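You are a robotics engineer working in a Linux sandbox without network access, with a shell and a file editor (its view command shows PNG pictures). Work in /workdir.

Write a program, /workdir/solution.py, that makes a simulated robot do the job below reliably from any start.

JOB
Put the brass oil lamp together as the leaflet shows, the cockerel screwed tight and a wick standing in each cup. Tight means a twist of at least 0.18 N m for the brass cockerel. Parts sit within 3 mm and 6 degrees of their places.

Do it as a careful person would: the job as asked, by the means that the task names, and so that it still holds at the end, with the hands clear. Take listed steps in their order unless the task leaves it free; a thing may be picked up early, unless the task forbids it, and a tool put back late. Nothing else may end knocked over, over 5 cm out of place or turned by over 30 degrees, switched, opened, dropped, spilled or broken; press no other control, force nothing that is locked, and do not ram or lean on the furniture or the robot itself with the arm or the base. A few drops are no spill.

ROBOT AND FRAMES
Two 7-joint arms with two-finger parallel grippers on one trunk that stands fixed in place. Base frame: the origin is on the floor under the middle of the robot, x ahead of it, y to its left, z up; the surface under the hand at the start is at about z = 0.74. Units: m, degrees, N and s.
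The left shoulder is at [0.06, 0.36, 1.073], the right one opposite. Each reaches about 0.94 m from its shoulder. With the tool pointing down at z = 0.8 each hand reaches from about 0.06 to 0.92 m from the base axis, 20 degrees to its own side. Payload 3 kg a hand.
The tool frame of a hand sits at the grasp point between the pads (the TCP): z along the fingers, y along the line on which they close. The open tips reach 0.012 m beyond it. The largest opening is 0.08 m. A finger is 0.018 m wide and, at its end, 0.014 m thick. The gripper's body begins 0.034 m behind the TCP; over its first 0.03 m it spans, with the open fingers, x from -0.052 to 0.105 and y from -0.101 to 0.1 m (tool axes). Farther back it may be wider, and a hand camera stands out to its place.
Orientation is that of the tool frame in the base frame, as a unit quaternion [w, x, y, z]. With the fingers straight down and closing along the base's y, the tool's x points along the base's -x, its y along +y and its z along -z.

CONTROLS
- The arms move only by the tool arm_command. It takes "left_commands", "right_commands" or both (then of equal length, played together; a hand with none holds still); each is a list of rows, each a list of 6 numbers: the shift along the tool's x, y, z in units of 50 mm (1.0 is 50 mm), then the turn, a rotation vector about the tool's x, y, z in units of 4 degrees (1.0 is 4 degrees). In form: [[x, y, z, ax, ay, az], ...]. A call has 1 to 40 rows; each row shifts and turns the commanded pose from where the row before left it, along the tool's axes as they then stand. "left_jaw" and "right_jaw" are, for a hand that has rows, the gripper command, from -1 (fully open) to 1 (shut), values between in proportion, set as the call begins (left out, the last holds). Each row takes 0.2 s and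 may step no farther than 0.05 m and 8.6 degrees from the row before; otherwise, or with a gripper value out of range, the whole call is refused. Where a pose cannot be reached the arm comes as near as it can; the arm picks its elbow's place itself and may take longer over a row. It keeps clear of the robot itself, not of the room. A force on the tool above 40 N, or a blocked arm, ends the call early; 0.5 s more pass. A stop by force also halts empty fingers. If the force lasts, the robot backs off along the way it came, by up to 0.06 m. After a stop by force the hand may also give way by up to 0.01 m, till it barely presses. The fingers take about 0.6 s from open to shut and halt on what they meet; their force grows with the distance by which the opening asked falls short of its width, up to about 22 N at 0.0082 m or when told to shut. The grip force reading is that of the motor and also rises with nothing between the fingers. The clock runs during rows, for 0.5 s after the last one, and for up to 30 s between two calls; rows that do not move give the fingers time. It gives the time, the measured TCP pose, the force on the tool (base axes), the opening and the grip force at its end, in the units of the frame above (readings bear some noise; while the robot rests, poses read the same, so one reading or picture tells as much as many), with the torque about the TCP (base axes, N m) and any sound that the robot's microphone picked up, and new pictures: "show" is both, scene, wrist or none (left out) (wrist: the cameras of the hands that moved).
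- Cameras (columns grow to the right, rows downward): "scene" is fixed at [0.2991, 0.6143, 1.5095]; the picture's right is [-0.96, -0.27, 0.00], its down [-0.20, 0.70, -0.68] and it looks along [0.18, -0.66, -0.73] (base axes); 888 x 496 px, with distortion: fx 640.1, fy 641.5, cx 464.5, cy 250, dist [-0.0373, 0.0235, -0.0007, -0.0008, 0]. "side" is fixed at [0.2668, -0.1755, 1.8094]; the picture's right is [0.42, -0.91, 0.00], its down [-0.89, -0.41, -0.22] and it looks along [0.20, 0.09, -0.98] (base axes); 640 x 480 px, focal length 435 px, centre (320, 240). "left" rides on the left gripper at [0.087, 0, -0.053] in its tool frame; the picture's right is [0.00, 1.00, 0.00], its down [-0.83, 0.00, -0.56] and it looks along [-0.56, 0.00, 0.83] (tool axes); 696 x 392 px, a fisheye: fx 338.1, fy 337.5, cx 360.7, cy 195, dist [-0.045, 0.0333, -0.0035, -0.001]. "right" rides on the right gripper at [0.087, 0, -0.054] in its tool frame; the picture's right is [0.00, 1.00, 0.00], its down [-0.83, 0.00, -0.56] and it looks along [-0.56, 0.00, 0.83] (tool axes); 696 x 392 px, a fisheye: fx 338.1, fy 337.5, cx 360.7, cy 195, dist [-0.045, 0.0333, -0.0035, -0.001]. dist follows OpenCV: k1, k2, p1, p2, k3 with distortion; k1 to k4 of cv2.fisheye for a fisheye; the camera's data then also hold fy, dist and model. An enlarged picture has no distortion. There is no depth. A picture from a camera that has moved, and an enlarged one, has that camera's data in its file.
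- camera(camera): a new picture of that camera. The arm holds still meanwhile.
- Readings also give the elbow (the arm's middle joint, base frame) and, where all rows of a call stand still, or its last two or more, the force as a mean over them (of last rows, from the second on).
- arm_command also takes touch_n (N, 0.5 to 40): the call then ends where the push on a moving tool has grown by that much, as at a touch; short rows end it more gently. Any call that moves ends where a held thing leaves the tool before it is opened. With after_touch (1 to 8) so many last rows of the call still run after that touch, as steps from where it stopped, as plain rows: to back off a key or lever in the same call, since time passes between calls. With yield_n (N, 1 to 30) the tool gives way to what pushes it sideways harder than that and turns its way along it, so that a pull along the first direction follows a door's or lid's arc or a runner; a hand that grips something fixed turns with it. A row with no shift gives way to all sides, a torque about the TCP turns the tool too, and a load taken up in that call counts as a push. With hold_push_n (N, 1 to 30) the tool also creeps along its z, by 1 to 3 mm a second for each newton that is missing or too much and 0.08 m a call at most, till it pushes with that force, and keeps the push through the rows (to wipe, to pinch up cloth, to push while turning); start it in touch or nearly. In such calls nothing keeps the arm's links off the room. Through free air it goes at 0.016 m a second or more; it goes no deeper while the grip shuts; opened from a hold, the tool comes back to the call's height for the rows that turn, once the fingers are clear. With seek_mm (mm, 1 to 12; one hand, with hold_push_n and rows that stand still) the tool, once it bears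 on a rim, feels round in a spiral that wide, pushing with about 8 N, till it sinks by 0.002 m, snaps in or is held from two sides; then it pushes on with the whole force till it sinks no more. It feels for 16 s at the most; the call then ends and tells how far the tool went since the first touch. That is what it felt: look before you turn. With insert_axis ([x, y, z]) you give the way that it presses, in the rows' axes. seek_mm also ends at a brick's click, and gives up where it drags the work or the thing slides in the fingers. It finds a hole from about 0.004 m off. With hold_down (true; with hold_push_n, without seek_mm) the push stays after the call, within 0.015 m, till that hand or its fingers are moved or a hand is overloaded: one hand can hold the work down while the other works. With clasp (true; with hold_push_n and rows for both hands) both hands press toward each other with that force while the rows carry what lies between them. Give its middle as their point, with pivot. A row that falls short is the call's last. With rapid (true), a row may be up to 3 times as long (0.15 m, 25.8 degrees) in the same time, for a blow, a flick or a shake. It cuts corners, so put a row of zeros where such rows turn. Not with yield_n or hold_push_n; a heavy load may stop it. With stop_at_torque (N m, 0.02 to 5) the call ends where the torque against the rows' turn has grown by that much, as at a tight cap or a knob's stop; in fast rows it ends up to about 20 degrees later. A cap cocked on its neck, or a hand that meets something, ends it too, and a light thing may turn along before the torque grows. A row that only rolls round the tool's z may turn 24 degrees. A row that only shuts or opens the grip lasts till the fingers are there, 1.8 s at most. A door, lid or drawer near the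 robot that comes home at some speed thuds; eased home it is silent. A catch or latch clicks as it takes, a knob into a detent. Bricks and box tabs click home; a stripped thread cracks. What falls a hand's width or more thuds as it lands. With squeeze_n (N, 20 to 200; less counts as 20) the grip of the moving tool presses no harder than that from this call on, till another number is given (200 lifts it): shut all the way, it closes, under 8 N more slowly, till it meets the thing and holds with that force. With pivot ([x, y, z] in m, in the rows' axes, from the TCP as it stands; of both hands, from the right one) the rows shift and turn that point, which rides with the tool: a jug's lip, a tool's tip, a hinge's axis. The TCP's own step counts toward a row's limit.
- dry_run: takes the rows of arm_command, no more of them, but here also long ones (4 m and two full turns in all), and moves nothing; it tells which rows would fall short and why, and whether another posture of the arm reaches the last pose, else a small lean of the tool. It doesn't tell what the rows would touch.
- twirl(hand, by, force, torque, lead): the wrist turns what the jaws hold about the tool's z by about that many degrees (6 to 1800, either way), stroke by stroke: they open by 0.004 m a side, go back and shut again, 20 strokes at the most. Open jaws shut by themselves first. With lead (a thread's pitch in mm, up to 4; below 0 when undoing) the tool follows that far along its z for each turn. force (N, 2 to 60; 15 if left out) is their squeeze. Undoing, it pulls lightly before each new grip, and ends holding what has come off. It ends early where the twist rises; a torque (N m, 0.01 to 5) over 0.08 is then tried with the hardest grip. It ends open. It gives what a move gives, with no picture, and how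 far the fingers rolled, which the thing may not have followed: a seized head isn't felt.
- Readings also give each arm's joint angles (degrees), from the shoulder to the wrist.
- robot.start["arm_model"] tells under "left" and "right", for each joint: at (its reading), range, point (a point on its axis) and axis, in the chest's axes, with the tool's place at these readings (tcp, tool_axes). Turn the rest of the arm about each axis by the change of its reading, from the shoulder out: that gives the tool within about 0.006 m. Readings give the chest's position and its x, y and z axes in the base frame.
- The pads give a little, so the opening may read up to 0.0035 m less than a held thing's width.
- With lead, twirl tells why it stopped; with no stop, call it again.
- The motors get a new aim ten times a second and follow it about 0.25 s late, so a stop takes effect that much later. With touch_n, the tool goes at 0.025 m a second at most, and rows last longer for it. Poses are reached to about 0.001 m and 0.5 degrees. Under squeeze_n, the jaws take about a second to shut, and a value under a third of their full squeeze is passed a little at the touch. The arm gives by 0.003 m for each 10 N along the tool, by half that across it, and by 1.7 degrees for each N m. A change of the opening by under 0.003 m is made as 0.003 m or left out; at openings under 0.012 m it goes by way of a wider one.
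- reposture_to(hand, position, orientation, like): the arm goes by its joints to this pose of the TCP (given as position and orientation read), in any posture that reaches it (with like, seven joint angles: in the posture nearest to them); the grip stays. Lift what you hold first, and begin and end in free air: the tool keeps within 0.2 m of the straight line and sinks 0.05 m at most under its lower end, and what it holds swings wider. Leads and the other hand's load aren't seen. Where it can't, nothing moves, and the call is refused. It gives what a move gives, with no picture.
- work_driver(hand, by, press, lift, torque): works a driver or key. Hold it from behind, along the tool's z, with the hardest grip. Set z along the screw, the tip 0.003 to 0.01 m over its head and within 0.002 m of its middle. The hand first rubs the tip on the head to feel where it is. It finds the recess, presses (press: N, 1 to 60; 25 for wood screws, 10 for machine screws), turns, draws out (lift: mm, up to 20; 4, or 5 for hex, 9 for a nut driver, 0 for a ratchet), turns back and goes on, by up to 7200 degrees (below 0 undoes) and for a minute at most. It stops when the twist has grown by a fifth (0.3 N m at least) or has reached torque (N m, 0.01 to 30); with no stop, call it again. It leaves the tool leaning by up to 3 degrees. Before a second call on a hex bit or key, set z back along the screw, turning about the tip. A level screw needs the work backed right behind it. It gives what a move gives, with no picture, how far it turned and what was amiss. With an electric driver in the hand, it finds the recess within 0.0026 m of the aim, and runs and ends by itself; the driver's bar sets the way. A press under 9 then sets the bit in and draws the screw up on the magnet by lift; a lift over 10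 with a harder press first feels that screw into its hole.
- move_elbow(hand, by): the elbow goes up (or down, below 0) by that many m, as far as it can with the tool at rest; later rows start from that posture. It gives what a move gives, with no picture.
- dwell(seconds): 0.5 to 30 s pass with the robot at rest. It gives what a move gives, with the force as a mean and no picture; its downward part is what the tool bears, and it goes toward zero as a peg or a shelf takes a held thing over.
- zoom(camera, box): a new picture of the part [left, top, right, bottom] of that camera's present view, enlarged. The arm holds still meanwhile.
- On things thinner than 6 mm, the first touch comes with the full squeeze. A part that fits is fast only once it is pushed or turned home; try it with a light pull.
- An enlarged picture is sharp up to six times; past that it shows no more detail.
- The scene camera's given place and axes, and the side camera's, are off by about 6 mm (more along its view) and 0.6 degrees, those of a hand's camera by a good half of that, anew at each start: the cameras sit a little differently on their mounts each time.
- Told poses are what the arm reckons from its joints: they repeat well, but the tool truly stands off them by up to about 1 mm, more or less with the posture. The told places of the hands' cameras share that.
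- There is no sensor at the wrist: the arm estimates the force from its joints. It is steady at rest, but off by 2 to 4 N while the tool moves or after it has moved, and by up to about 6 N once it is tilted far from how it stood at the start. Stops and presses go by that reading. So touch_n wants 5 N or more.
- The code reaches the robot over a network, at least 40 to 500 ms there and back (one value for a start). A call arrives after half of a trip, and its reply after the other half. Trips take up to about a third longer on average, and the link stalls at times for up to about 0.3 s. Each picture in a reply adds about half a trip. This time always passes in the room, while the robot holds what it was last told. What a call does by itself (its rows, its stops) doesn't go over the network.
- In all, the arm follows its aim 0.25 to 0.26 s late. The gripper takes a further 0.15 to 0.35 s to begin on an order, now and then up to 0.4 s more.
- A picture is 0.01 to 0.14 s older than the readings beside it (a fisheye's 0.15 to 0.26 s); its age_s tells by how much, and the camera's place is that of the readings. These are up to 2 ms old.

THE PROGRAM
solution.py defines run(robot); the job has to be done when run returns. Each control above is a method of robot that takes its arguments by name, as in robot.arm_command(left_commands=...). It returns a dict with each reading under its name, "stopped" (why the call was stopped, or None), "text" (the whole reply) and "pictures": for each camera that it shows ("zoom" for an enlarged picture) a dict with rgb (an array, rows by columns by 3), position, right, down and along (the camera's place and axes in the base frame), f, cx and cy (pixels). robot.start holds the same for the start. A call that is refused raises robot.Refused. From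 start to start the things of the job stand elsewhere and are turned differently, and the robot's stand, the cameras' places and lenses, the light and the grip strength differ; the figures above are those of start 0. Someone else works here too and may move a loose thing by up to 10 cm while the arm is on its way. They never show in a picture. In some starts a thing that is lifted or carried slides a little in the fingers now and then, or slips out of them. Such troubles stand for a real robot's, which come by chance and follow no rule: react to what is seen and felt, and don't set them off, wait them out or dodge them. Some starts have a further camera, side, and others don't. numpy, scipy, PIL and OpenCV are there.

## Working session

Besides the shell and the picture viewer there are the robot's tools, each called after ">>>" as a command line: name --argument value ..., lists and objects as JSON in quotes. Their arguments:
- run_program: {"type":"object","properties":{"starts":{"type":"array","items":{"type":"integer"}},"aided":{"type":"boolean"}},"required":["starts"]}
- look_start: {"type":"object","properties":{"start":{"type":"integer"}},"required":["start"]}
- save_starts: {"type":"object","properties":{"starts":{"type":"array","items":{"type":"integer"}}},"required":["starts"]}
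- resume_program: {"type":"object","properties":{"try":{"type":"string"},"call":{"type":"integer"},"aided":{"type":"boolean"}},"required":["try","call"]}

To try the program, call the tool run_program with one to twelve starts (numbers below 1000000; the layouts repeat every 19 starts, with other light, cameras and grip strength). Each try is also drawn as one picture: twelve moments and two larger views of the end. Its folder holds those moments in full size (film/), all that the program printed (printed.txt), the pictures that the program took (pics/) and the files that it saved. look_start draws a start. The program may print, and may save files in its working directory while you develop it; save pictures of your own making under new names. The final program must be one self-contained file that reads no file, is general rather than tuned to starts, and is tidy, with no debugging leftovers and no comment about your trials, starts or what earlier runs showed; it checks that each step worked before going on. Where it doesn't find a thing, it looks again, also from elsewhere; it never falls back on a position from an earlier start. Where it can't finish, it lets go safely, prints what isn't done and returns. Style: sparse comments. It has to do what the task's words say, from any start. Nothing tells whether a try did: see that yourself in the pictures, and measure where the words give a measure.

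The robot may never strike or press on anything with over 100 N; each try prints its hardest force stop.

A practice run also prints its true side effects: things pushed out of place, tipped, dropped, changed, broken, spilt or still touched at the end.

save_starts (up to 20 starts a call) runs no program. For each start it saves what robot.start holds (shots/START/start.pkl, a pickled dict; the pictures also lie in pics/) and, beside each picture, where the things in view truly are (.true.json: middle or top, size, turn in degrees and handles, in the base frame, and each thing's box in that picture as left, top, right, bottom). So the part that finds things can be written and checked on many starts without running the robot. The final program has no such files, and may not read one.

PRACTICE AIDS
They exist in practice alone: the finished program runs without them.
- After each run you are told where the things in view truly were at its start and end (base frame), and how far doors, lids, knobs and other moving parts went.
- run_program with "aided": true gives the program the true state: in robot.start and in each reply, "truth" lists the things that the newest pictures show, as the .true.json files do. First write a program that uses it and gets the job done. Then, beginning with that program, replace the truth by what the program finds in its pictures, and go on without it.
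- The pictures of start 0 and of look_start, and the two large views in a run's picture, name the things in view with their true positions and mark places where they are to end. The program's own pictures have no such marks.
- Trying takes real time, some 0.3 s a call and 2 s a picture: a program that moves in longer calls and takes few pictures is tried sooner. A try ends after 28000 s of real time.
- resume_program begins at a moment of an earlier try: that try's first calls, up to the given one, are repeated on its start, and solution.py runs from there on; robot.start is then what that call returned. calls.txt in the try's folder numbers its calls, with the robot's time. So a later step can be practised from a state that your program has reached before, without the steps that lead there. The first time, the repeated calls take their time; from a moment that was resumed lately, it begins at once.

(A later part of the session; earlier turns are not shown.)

View /workdir/dev/a.jpg

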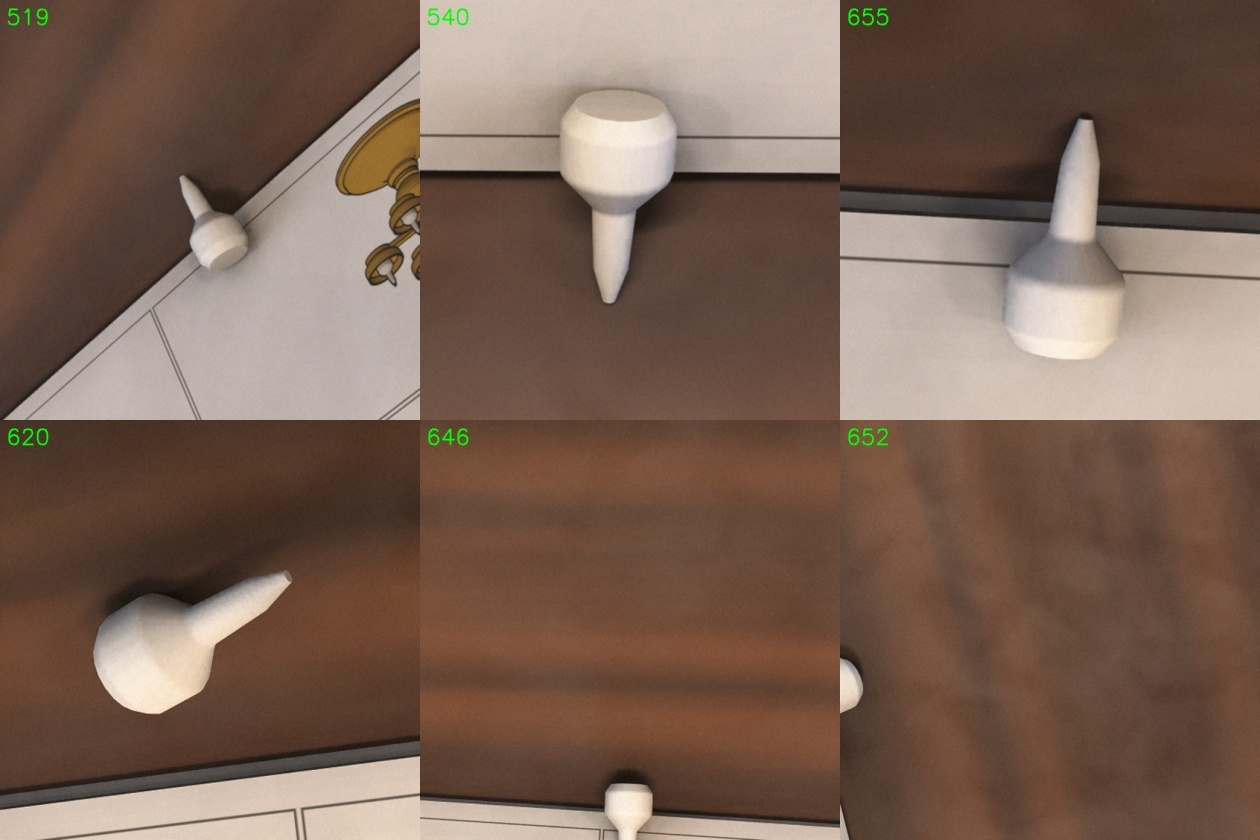

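```bash
cd /workdir; ls; ls dev | head -100; md5sum dev/final_024.py solution.py; wc -l src/*.py
```

```text
dev
pics
runs
shots
solution.py
src
start0
a.jpg
b.jpg
base.py
bend.py
build.sh
cal.py
closebench.py
collect.py
data.py
dbg.py
depth.py
ed.py
edge.py
edge2.py
edge3.py
edge4.py
empty.py
exp_elbow.py
final_024.py
hm.py
hough.py
lab.py
lab2.py
lab3.py
lamp.py
lamp_old.py
lay.png
lay.py
lint.py
loadray.py
m_left0.jpg
m_left1.jpg
m_left2.jpg
m_right0.jpg
m_right1.jpg
m_right2.jpg
m_scene0.jpg
m_scene1.jpg
m_scene2.jpg
m_side0.jpg
m_side1.jpg
m_side2.jpg
mk.sh
mkdrop.sh
mkworld.py
mm.txt
mock.py
mockfall.py
mockmove.py
mont.py
mounts.pkl
moves.py
pics.py
res139.py
resurvey.py
right.py
rooms.py
rooms2.py
sheet.py
show.py
sight.pkl
sinktest.py
solution_011.py
src_011
src_013
src_014
src_016pre
src_018
src_021
src_027pre
t1.py
t139.py
t139b.py
t2.py
t3.py
t4.py
t5.py
t6.py
t7.py
t8.py
t9.py
tail.py
tplan.py
tsurv.py
viz.py
wickgrip.py
wickstat.py
worlds
worlds.pkl
worlds.py
zfree.pkl
zfree.py
zfree2.py
e1b63a9c21208c9686377d0ae20e8e89  dev/final_024.py
71d32c8f9d10ea51f9d9e2a9e49004dc  solution.py
    80 src/a_geom.py
   165 src/b_shapes.py
   150 src/c_vision.py
   232 src/d_survey.py
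    88 src/e_hand.py
   160 src/f_arms.py
   255 src/g_plan.py
   302 src/h_bench.py
   273 src/i_handling.py
   336 src/j_job.py
  2041 total
```

```bash
cd /workdir; cp dev/final_024.py solution.py; cat src/a_geom.py src/b_shapes.py src/c_vision.py
```

```text
"""Puts the brass oil lamp together: stems, crown, cockerel, five cups and five wicks."""
import copy
import itertools
from dataclasses import dataclass, field

import cv2
import numpy as np
from scipy import ndimage
from scipy.optimize import linear_sum_assignment
from scipy.spatial.transform import Rotation

TABLE = 0.74
UP = np.array([0.0, 0.0, 1.0])
HANDS = ("left", "right")


# ---------------------------------------------------------------- frames

def frame(at=(0, 0, 0), **turns):
    """A 4x4 pose; turns are in degrees about the named axes, outermost first."""
    pose = np.eye(4)
    for axis, degrees in turns.items():
        pose[:3, :3] = pose[:3, :3] @ cv2.Rodrigues(np.eye(3)["xyz".index(axis)] * np.radians(degrees))[0]
    pose[:3, 3] = at
    return pose


def twist(six):
    pose = frame(six[:3])
    pose[:3, :3] = cv2.Rodrigues(np.array(six[3:], float))[0]
    return pose


def shifted(pose, by):
    moved = pose.copy()
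    moved[:3, 3] += by
    return moved


def carry(pose, points):
    return np.asarray(points) @ pose[:3, :3].T + pose[:3, 3]


inv = np.linalg.inv
norm = np.linalg.norm


def unit(v):
    return v / np.maximum(norm(v, axis=-1, keepdims=True), 1e-12)


def wrap(degrees, period=360):
    return (degrees + period / 2) % period - period / 2


def bearing(v):
    return float(np.degrees(np.arctan2(v[1], v[0])))


def toward(degrees):
    return np.array([np.cos(np.radians(degrees)), np.sin(np.radians(degrees)), 0.0])


def apart(a, b):
    return float(norm(a[:2, 3] - b[:2, 3]))


def mismatch(a, b):
    step = inv(a) @ b
    return norm(step[:3, 3]), np.degrees(Rotation.from_matrix(step[:3, :3]).magnitude())


def alike(a, b, distance, angle):
    return (np.array(mismatch(a, b)) < (distance, angle)).all()


def lean(pose):
    return float(np.degrees(np.arccos(np.clip(pose[2, 2], -1, 1))))


# ---------------------------------------------------------------- shapes

class Piece:
    """A solid made from an anticlockwise polygon (mm); corners sharper than `crease` show as edges."""
    CELL = 0.00025

    def __init__(self, polygon, crease=25):
        self.corners = np.array(polygon, float) / 1000
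        self.sides = np.roll(self.corners, -1, 0) - self.corners
        self.normals = unit(self.sides[:, ::-1] * [1, -1])
        self.sharp = (self.normals * np.roll(self.normals, 1, 0)).sum(1) < np.cos(np.radians(crease))
        self.outline = np.vstack([np.linspace(a, a + d, int(norm(d) / 0.005) + 1, endpoint=False)
                                  for a, d in zip(self.corners, self.sides)])

    def fill(self, corners):
        self.origin = corners.min(0) - 0.001
        cells = np.round((corners - self.origin) / self.CELL).astype(np.int32)
        grid = np.zeros(cells.max(0)[::-1] + 4, np.uint8)
        self.grid = cv2.erode(cv2.fillPoly(grid, [cells], 1), np.ones((5, 5), np.uint8)) > 0

    def covers(self, a, b):
        col = np.clip((a - self.origin[0]) / self.CELL + 0.5, 0, self.grid.shape[1] - 1).astype(int)
        row = np.clip((b - self.origin[1]) / self.CELL + 0.5, 0, self.grid.shape[0] - 1).astype(int)
        return self.grid[row, col]

    def hides(self, points, eye):
        way = unit(eye - points)
        along = ((self.middle - points) * way).sum(1)
        chord = self.radius ** 2 - ((self.middle - points) ** 2).sum(1) + along ** 2
        half = np.sqrt(np.maximum(chord, 0))
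        near = (chord > 0) & (along + half > 0)
        steps = np.linspace(np.maximum(along - half, 0)[near], (along + half)[near], 16 + int(self.radius / 0.0009)).T
        hidden = np.zeros(len(points), bool)
        hidden[near] = self.holds(points[near, None] + steps[..., None] * way[near, None]).any(1)
        return hidden


def dotted(a, b, spacing=0.0012):
    count = int(np.clip(norm(b - a) / spacing, 1, 40))
    return a + (np.arange(count)[:, None] + 0.5) / count * (b - a), np.tile(unit(b - a), (count, 1))


class Round(Piece):
    """The polygon, as (radius, height), turned about z."""

    def __init__(self, polygon, crease=25):
        super().__init__(polygon, crease)
        r, z = self.corners.T
        self.fill(np.c_[np.where(r > 0, r, -0.002), z])
        self.middle = UP * (z.min() + z.max()) / 2
        self.radius = np.hypot(r, z - self.middle[2]).max()
        turn = np.linspace(0, 2 * np.pi, 20, endpoint=False)
        rims = [np.c_[a * np.cos(turn), a * np.sin(turn), b + 0 * turn] for a, b in self.corners]
        self.facets = [np.vstack([rims[i - 1], rims[i]]) for i in range(len(r)) if r[i - 1] + r[i] > 0]
        self.skin = np.array([a * toward(t) + b * UP for a, b in self.outline
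                              for t in np.linspace(0, 360, int(a / 0.001) + 1, endpoint=False)])

    def holds(self, p):
        return self.covers(np.hypot(p[..., 0], p[..., 1]), p[..., 2])

    def edges(self, eye):
        out, azimuth = np.hypot(*eye[:2]) + 1e-9, np.arctan2(eye[1], eye[0])
        for i, (r, z) in enumerate(self.corners):
            if r > 0:
                turn = np.linspace(0, 2 * np.pi, int(np.clip(r / 0.0002, 16, 110)), endpoint=False)
                sight = np.c_[out * np.cos(turn - azimuth) - r, eye[2] - z + 0 * turn]
                before, after = sight @ self.normals[i - 1] > 0, sight @ self.normals[i] > 0
                turn = turn[(before != after) | (self.sharp[i] & after)]
                cos, sin = np.cos(turn), np.sin(turn)
                yield np.c_[r * cos, r * sin, z + 0 * turn], np.c_[-sin, cos, 0 * turn]
            (nr, nz), (dr, dz) = self.normals[i], self.sides[i]
            if r + dr > 0 and abs(nr * r - nz * (eye[2] - z)) < abs(nr) * out:
                spread = np.arccos((nr * r - nz * (eye[2] - z)) / (nr * out))
                for way in (toward(np.degrees(azimuth + spread)), toward(np.degrees(azimuth - spread))):
                    yield dotted(r * way + z * UP, (r + dr) * way + (z + dz) * UP)


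class Slab(Piece):
    """The polygon, as (x, z), drawn out along y."""

    def __init__(self, polygon, thickness, crease=25):
        super().__init__(polygon, crease)
        self.fill(self.corners)
        self.half = np.array([0, thickness / 2000, 0])
        self.flat = np.insert(self.corners, 1, 0, axis=1)
        self.middle = (self.flat.min(0) + self.flat.max(0)) / 2
        self.radius = norm(self.flat + self.half - self.middle, axis=1).max()
        self.facets = [self.flat + self.half, self.flat - self.half]
        self.facets += [np.array([a + self.half, b + self.half, b - self.half, a - self.half])
                        for a, b in zip(self.flat, np.roll(self.flat, 1, 0))]
        self.skin = np.vstack([np.insert(self.outline, 1, y, axis=1) for y in (self.half[1], -self.half[1])])

    def holds(self, p):
        return (np.abs(p[..., 1]) < self.half[1] - 0.0004) & self.covers(p[..., 0], p[..., 2])

    def edges(self, eye):
        facing = ((eye[[0, 2]] - self.corners) * self.normals).sum(1) > 0
        for i, (a, b) in enumerate(zip(self.flat, np.roll(self.flat, -1, 0))):
            for side in (self.half, -self.half):
                if facing[i] or (eye - side) @ side > 0:
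                    yield dotted(a + side, b + side)
            if facing[i] != facing[i - 1] or (facing[i] and self.sharp[i]):
                yield dotted(a + self.half, a - self.half)


def placed(shape, pose):
    """A shape is a list of (piece, pose)."""
    return [(piece, pose @ own) for piece, own in shape]


def skin_of(shape):
    return np.vstack([np.empty((0, 3))] + [carry(pose, piece.skin) for piece, pose in shape])


def visible_edges(shape, eye, screens=()):
    """Points and directions of the shape's edges that neither it nor the screens hide from the eye."""
    points, ways = [], []
    for piece, pose in shape:
        for p, w in piece.edges(carry(inv(pose), eye)):
            points.append(carry(pose, p))
            ways.append(w @ pose[:3, :3].T)
    points, ways = np.vstack(points), np.vstack(ways)
    for piece, pose in [*shape, *screens]:
        back = inv(pose)
        shown = ~piece.hides(carry(back, points), carry(back, eye))
        points, ways = points[shown], ways[shown]
    return points, ways


RING_RADIUS = 0.066
RINGS = [frame(z=72 * i) @ frame((RING_RADIUS, 0, 0)) for i in range(5)]
RING = Round([(10.4, 0), (15.5, 0), (15.5, 6), (12, 6), (10.4, 4.4)])
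SPOKE = Slab([(13, 1), (51, 1), (51, 5), (13, 5)], 7)
COCKEREL_PLATE = [
    (3.5, 20), (2.5, 27.5), (10, 30.7), (14.7, 37.5), (15.3, 45), (15.6, 53), (17, 54), (16.3, 57), (21.5, 59),
    (16.5, 61.8), (17.3, 64.6), (15, 64.3), (13.5, 67.8), (11.8, 65.2), (9, 66.6), (8.8, 61.5), (6, 50.5),
    (2, 46.3), (-4.5, 47.5), (-8, 53.5), (-12.5, 60.4), (-18.6, 61.3), (-22.6, 57.8), (-19, 57), (-23.2, 50.8),
    (-18.3, 50.5), (-22.3, 43.3), (-17.3, 44.5), (-18.7, 36.5), (-13, 38.5), (-8.5, 31), (-2.3, 27.5), (-3.3, 20)]


def whole(*pieces):
    return [(piece, frame()) for piece in pieces]


# The ribbed stem's ends differ only by this countersink in its underside.
SINK = whole(Round([(5.7, 0), (5.9, 0), (5.8, 0.1)]))
SHAPES = {
    "foot": whole(Round([(0, 0), (66, 0), (66, 5), (60, 8), (59, 13), (46, 22), (26.5, 29.5), (15, 38),
                         (18.5, 42.5), (16, 50), (0, 50)], 40),
                  Round([(0, 50), (4, 50), (4, 171), (0, 171)]),
                  Round([(0, 171), (4, 171), (4, 181), (3, 182.3), (0, 182.3)])),
    "bulbous stem": whole(Round([(4.4, 0), (15, 0), (15, 4), (11, 7.5), (16, 11), (20, 16), (22, 22), (21.5, 28),
                                 (18, 35), (13.5, 42), (10.3, 47), (10, 50), (14, 52), (14, 56), (4.4, 56)])),
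    "crown": whole(Round([(4.4, 0), (14, 0), (14, 22), (4.4, 22)]))
    + [(RING, ring) for ring in RINGS] + [(SPOKE, frame(z=72 * i)) for i in range(5)],
    "ribbed stem": whole(Round([(4.4, 0), (13.5, 0), (13.5, 4), (10.5, 8.5), (13.2, 12.5), (10.5, 16.5), (13.2, 20.5),
                                (10.5, 24.5), (13.2, 28.5), (10.5, 32.5), (13.5, 38), (13.5, 42), (4.4, 42)], 40)),
    "cockerel": whole(Round([(0, 0), (15, 0), (15, 13.3), (12, 17.5), (4, 21), (0, 21)]), Slab(COCKEREL_PLATE, 8)),
    "cup": whole(Round([(0, 0), (9.7, 0), (9.7, 7), (16, 7), (21.5, 11.5), (22, 15), (22, 22), (20.5, 22), (19.5, 14.5),
                        (12, 11), (0, 11)], 50)),
    "wick": whole(Round([(0, 0), (6, 0), (9, 3), (9, 10.5), (7, 13.5), (3.4, 17), (3, 28), (1, 34),
                         (0, 34)], 100)),
}


# ---------------------------------------------------------------- pictures

class View:
    """A picture with its lens; `told` is the camera's pose as reported, `mount` the correction found for it."""

    def __init__(self, picture, mount=None):
        self.rgb = picture["rgb"]
        self.focal = np.array([picture["f"], picture.get("fy", picture["f"])])
        self.centre = np.array([picture["cx"], picture["cy"]], float)
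        self.fisheye = picture["dist"] if picture.get("model") == "fisheye" else None
        self.told = frame(picture["position"])
        self.told[:3, :3] = np.array([picture["right"], picture["down"], picture["along"]]).T
        self.mount = np.zeros(6) if mount is None else mount
        self._slopes = None

    @property
    def pose(self):
        return self.told @ twist(self.mount)

    def lens(self, p):
        depth = np.maximum(p[..., 2:], 1e-3)
        if self.fisheye is None:
            return self.centre + self.focal * p[..., :2] / depth
        off = norm(p[..., :2], axis=-1, keepdims=True) + 1e-9
        angle = np.arctan2(off, depth)
        bent = angle * (1 + sum(k * angle ** (2 * i + 2) for i, k in enumerate(self.fisheye)))
        return self.centre + self.focal * p[..., :2] * bent / off

    def pixels(self, points):
        return self.lens(carry(inv(self.pose), points))

    def on_level(self, pixels, z):
        flat = (np.array(pixels, float) - self.centre) / self.focal
        if self.fisheye is not None:
            flat = cv2.fisheye.undistortPoints(flat.reshape(-1, 1, 2), np.eye(3), np.array(self.fisheye))
        rays = np.insert(flat.reshape(-1, 2), 2, 1, axis=1) @ self.pose[:3, :3].T
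        return self.pose[:3, 3] + rays * (z - self.pose[2, 3]) / np.minimum(rays[:, 2:], -1e-3)

    def shows(self, pixels, border=4):
        return ((pixels > border) & (pixels < np.array(self.rgb.shape[1::-1]) - 1 - border)).all(-1)

    @property
    def slopes(self):
        """Per pixel: how clearly an edge runs there (0 to 1), as a vector at twice its angle, and its steepness."""
        if self._slopes is None:
            image = cv2.GaussianBlur(np.sqrt(self.rgb.astype(np.float32) + 4), (0, 0), 1.3)
            dx, dy = (cv2.Sobel(image, -1, i, 1 - i, scale=1 / 8) for i in (1, 0))
            cos, sin = (dx * dx - dy * dy).sum(2), 2 * (dx * dy).sum(2)
            power = np.hypot(cos, sin)
            clear = 1 / (power + max(12 * np.median(power), 0.01))
            self._slopes = np.dstack([cos * clear, sin * clear, np.sqrt(power)])
        return self._slopes


def sample(image, pixels):
    spots = pixels.reshape(-1, pixels.shape[-2], 2).astype(np.float32)
    return cv2.remap(image, spots, None, cv2.INTER_LINEAR).reshape(*pixels.shape[:-1], *image.shape[2:])


def doubled(normals):
    return np.stack([normals[..., 0] ** 2 - normals[..., 1] ** 2, 2 * normals[..., 0] * normals[..., 1]], -1)


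class Match:
    """A shape's edges laid over one picture. `place(x)` is the shape's pose as the camera sees it."""

    def __init__(self, view, shape, place, screens=()):
        self.view, self.shape, self.place = view, shape, place
        self.screens = placed(screens, inv(view.pose))

    def lay(self, x):
        back = inv(self.place(x))
        points, ways = visible_edges(self.shape, back[:3, 3], placed(self.screens, back))
        pixels = self.pixels(x, points)
        along = unit(self.pixels(x, points + 1e-4 * ways) - pixels)
        shown = self.view.shows(pixels)
        self.points, self.normals = points[shown], along[shown, ::-1] * [1, -1]
        self.scale = self.view.focal[0] / 1000 / norm(carry(self.place(x), points.mean(0))) if len(points) else 1
        return len(self.points) >= 20

    def pixels(self, x, points=None):
        return self.view.lens(carry(self.place(x), self.points if points is None else points))

    def sweep(self, trials, blur_mm):
        """How well the edges lie for each of the trial values."""
        shrink = max(1.0, blur_mm * self.scale / 1.5)
        field = cv2.resize(self.view.slopes[..., :2], None, fx=1 / shrink, fy=1 / shrink, interpolation=cv2.INTER_AREA)
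        field = cv2.GaussianBlur(field, (0, 0), blur_mm * self.scale / shrink)
        every = max(1, len(self.points) // 250)
        poses = np.array([self.place(trial) for trial in trials])
        pixels = self.view.lens(self.points[::every] @ poses[:, :3, :3].transpose(0, 2, 1) + poses[:, None, :3, 3])
        return (sample(field, (pixels + 0.5) / shrink - 0.5) * doubled(self.normals[::every])).sum(2).mean(1)

    def nearest(self, x, reach):
        """For each point, how far along its normal the best edge lies (pixels), and how clear that edge is."""
        steps = np.arange(-int(reach) - 2, int(reach) + 3)
        seen = sample(self.view.slopes, self.pixels(x)[:, None] + steps[:, None] * self.normals[:, None])
        clear = (seen[..., :2] * doubled(self.normals)[:, None]).sum(2)[:, 1:-1]
        before, steep, after = seen[:, :-2, 2], seen[:, 1:-1, 2], seen[:, 2:, 2]
        clear = np.where((steep > before) & (steep >= after), np.maximum(clear, 0), 0)
        offsets = steps[1:-1] + (after - before) / np.maximum(2 * (2 * steep - before - after), 1e-6)
        best = np.arange(len(seen)), np.argmax(clear / (1 + (steps[1:-1] / reach) ** 2), 1)
        return np.where(clear[best] > 0, offsets[best], 0), clear[best]

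    def score(self, x):
        tolerance = max(1.2, 0.3 * self.scale)
        offsets, clear = self.nearest(x, 2 * tolerance)
        return float(np.mean((np.abs(offsets) < tolerance) * np.minimum(clear / 0.5, 1)))


def refine(matches, x, spread, reaches_mm=(1.5, 1.0, 0.7, 0.5, 0.4, 0.4)):
    """Least-squares fit of x to the matches; `spread` is how far each value may be expected to be from zero."""
    x, spread = np.array(x, float), np.array(spread, float)
    for i, reach_mm in enumerate(reaches_mm):
        if i % 3 == 0 and not all([match.lay(x) for match in matches]):
            return x, 0.0
        rows, misses, weights = [], [], []
        for match in matches:
            reach = max(2.0, reach_mm * match.scale)
            offsets, clear = match.nearest(x, reach)
            base = match.pixels(x)
            rows.append(np.array([((match.pixels(x + d) - base) * match.normals).sum(1)
                                  for d in np.diag(spread * 1e-3)]).T * 1e3 / reach)
            misses.append(offsets / reach)
            weights.append(clear ** 2)
        rows, misses, weights = np.vstack(rows), np.concatenate(misses), np.concatenate(weights)
        step = np.zeros(len(x))
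        for _ in range(4):
            w = weights / (1 + (2.5 * (misses - rows @ step)) ** 2)
            step = np.linalg.solve(rows.T * w @ rows + np.eye(len(x)), rows.T * w @ misses - x / spread)
        x += step * spread
    return x, min(match.score(x) for match in matches)


def locate(view, shape, pose_of, spread, search, screens=(), blur_mm=0.8):
    """Fits pose_of(x), starting from the best of a grid (`search`: a list of values for each of the first x)."""
    to_camera = inv(view.pose)
    match = Match(view, shape, lambda x: to_camera @ pose_of(x), screens)
    x = np.zeros(len(spread))
    if not match.lay(x):
        return pose_of(x), 0.0
    trials = np.array([[*values, *x[len(values):]] for values in itertools.product(*search)])
    x, score = refine([match], trials[np.argmax(match.sweep(trials, blur_mm))], spread)
    return pose_of(x), score


def span(half, step):
    return np.arange(-round(half / step), round(half / step) + 1) * step
```

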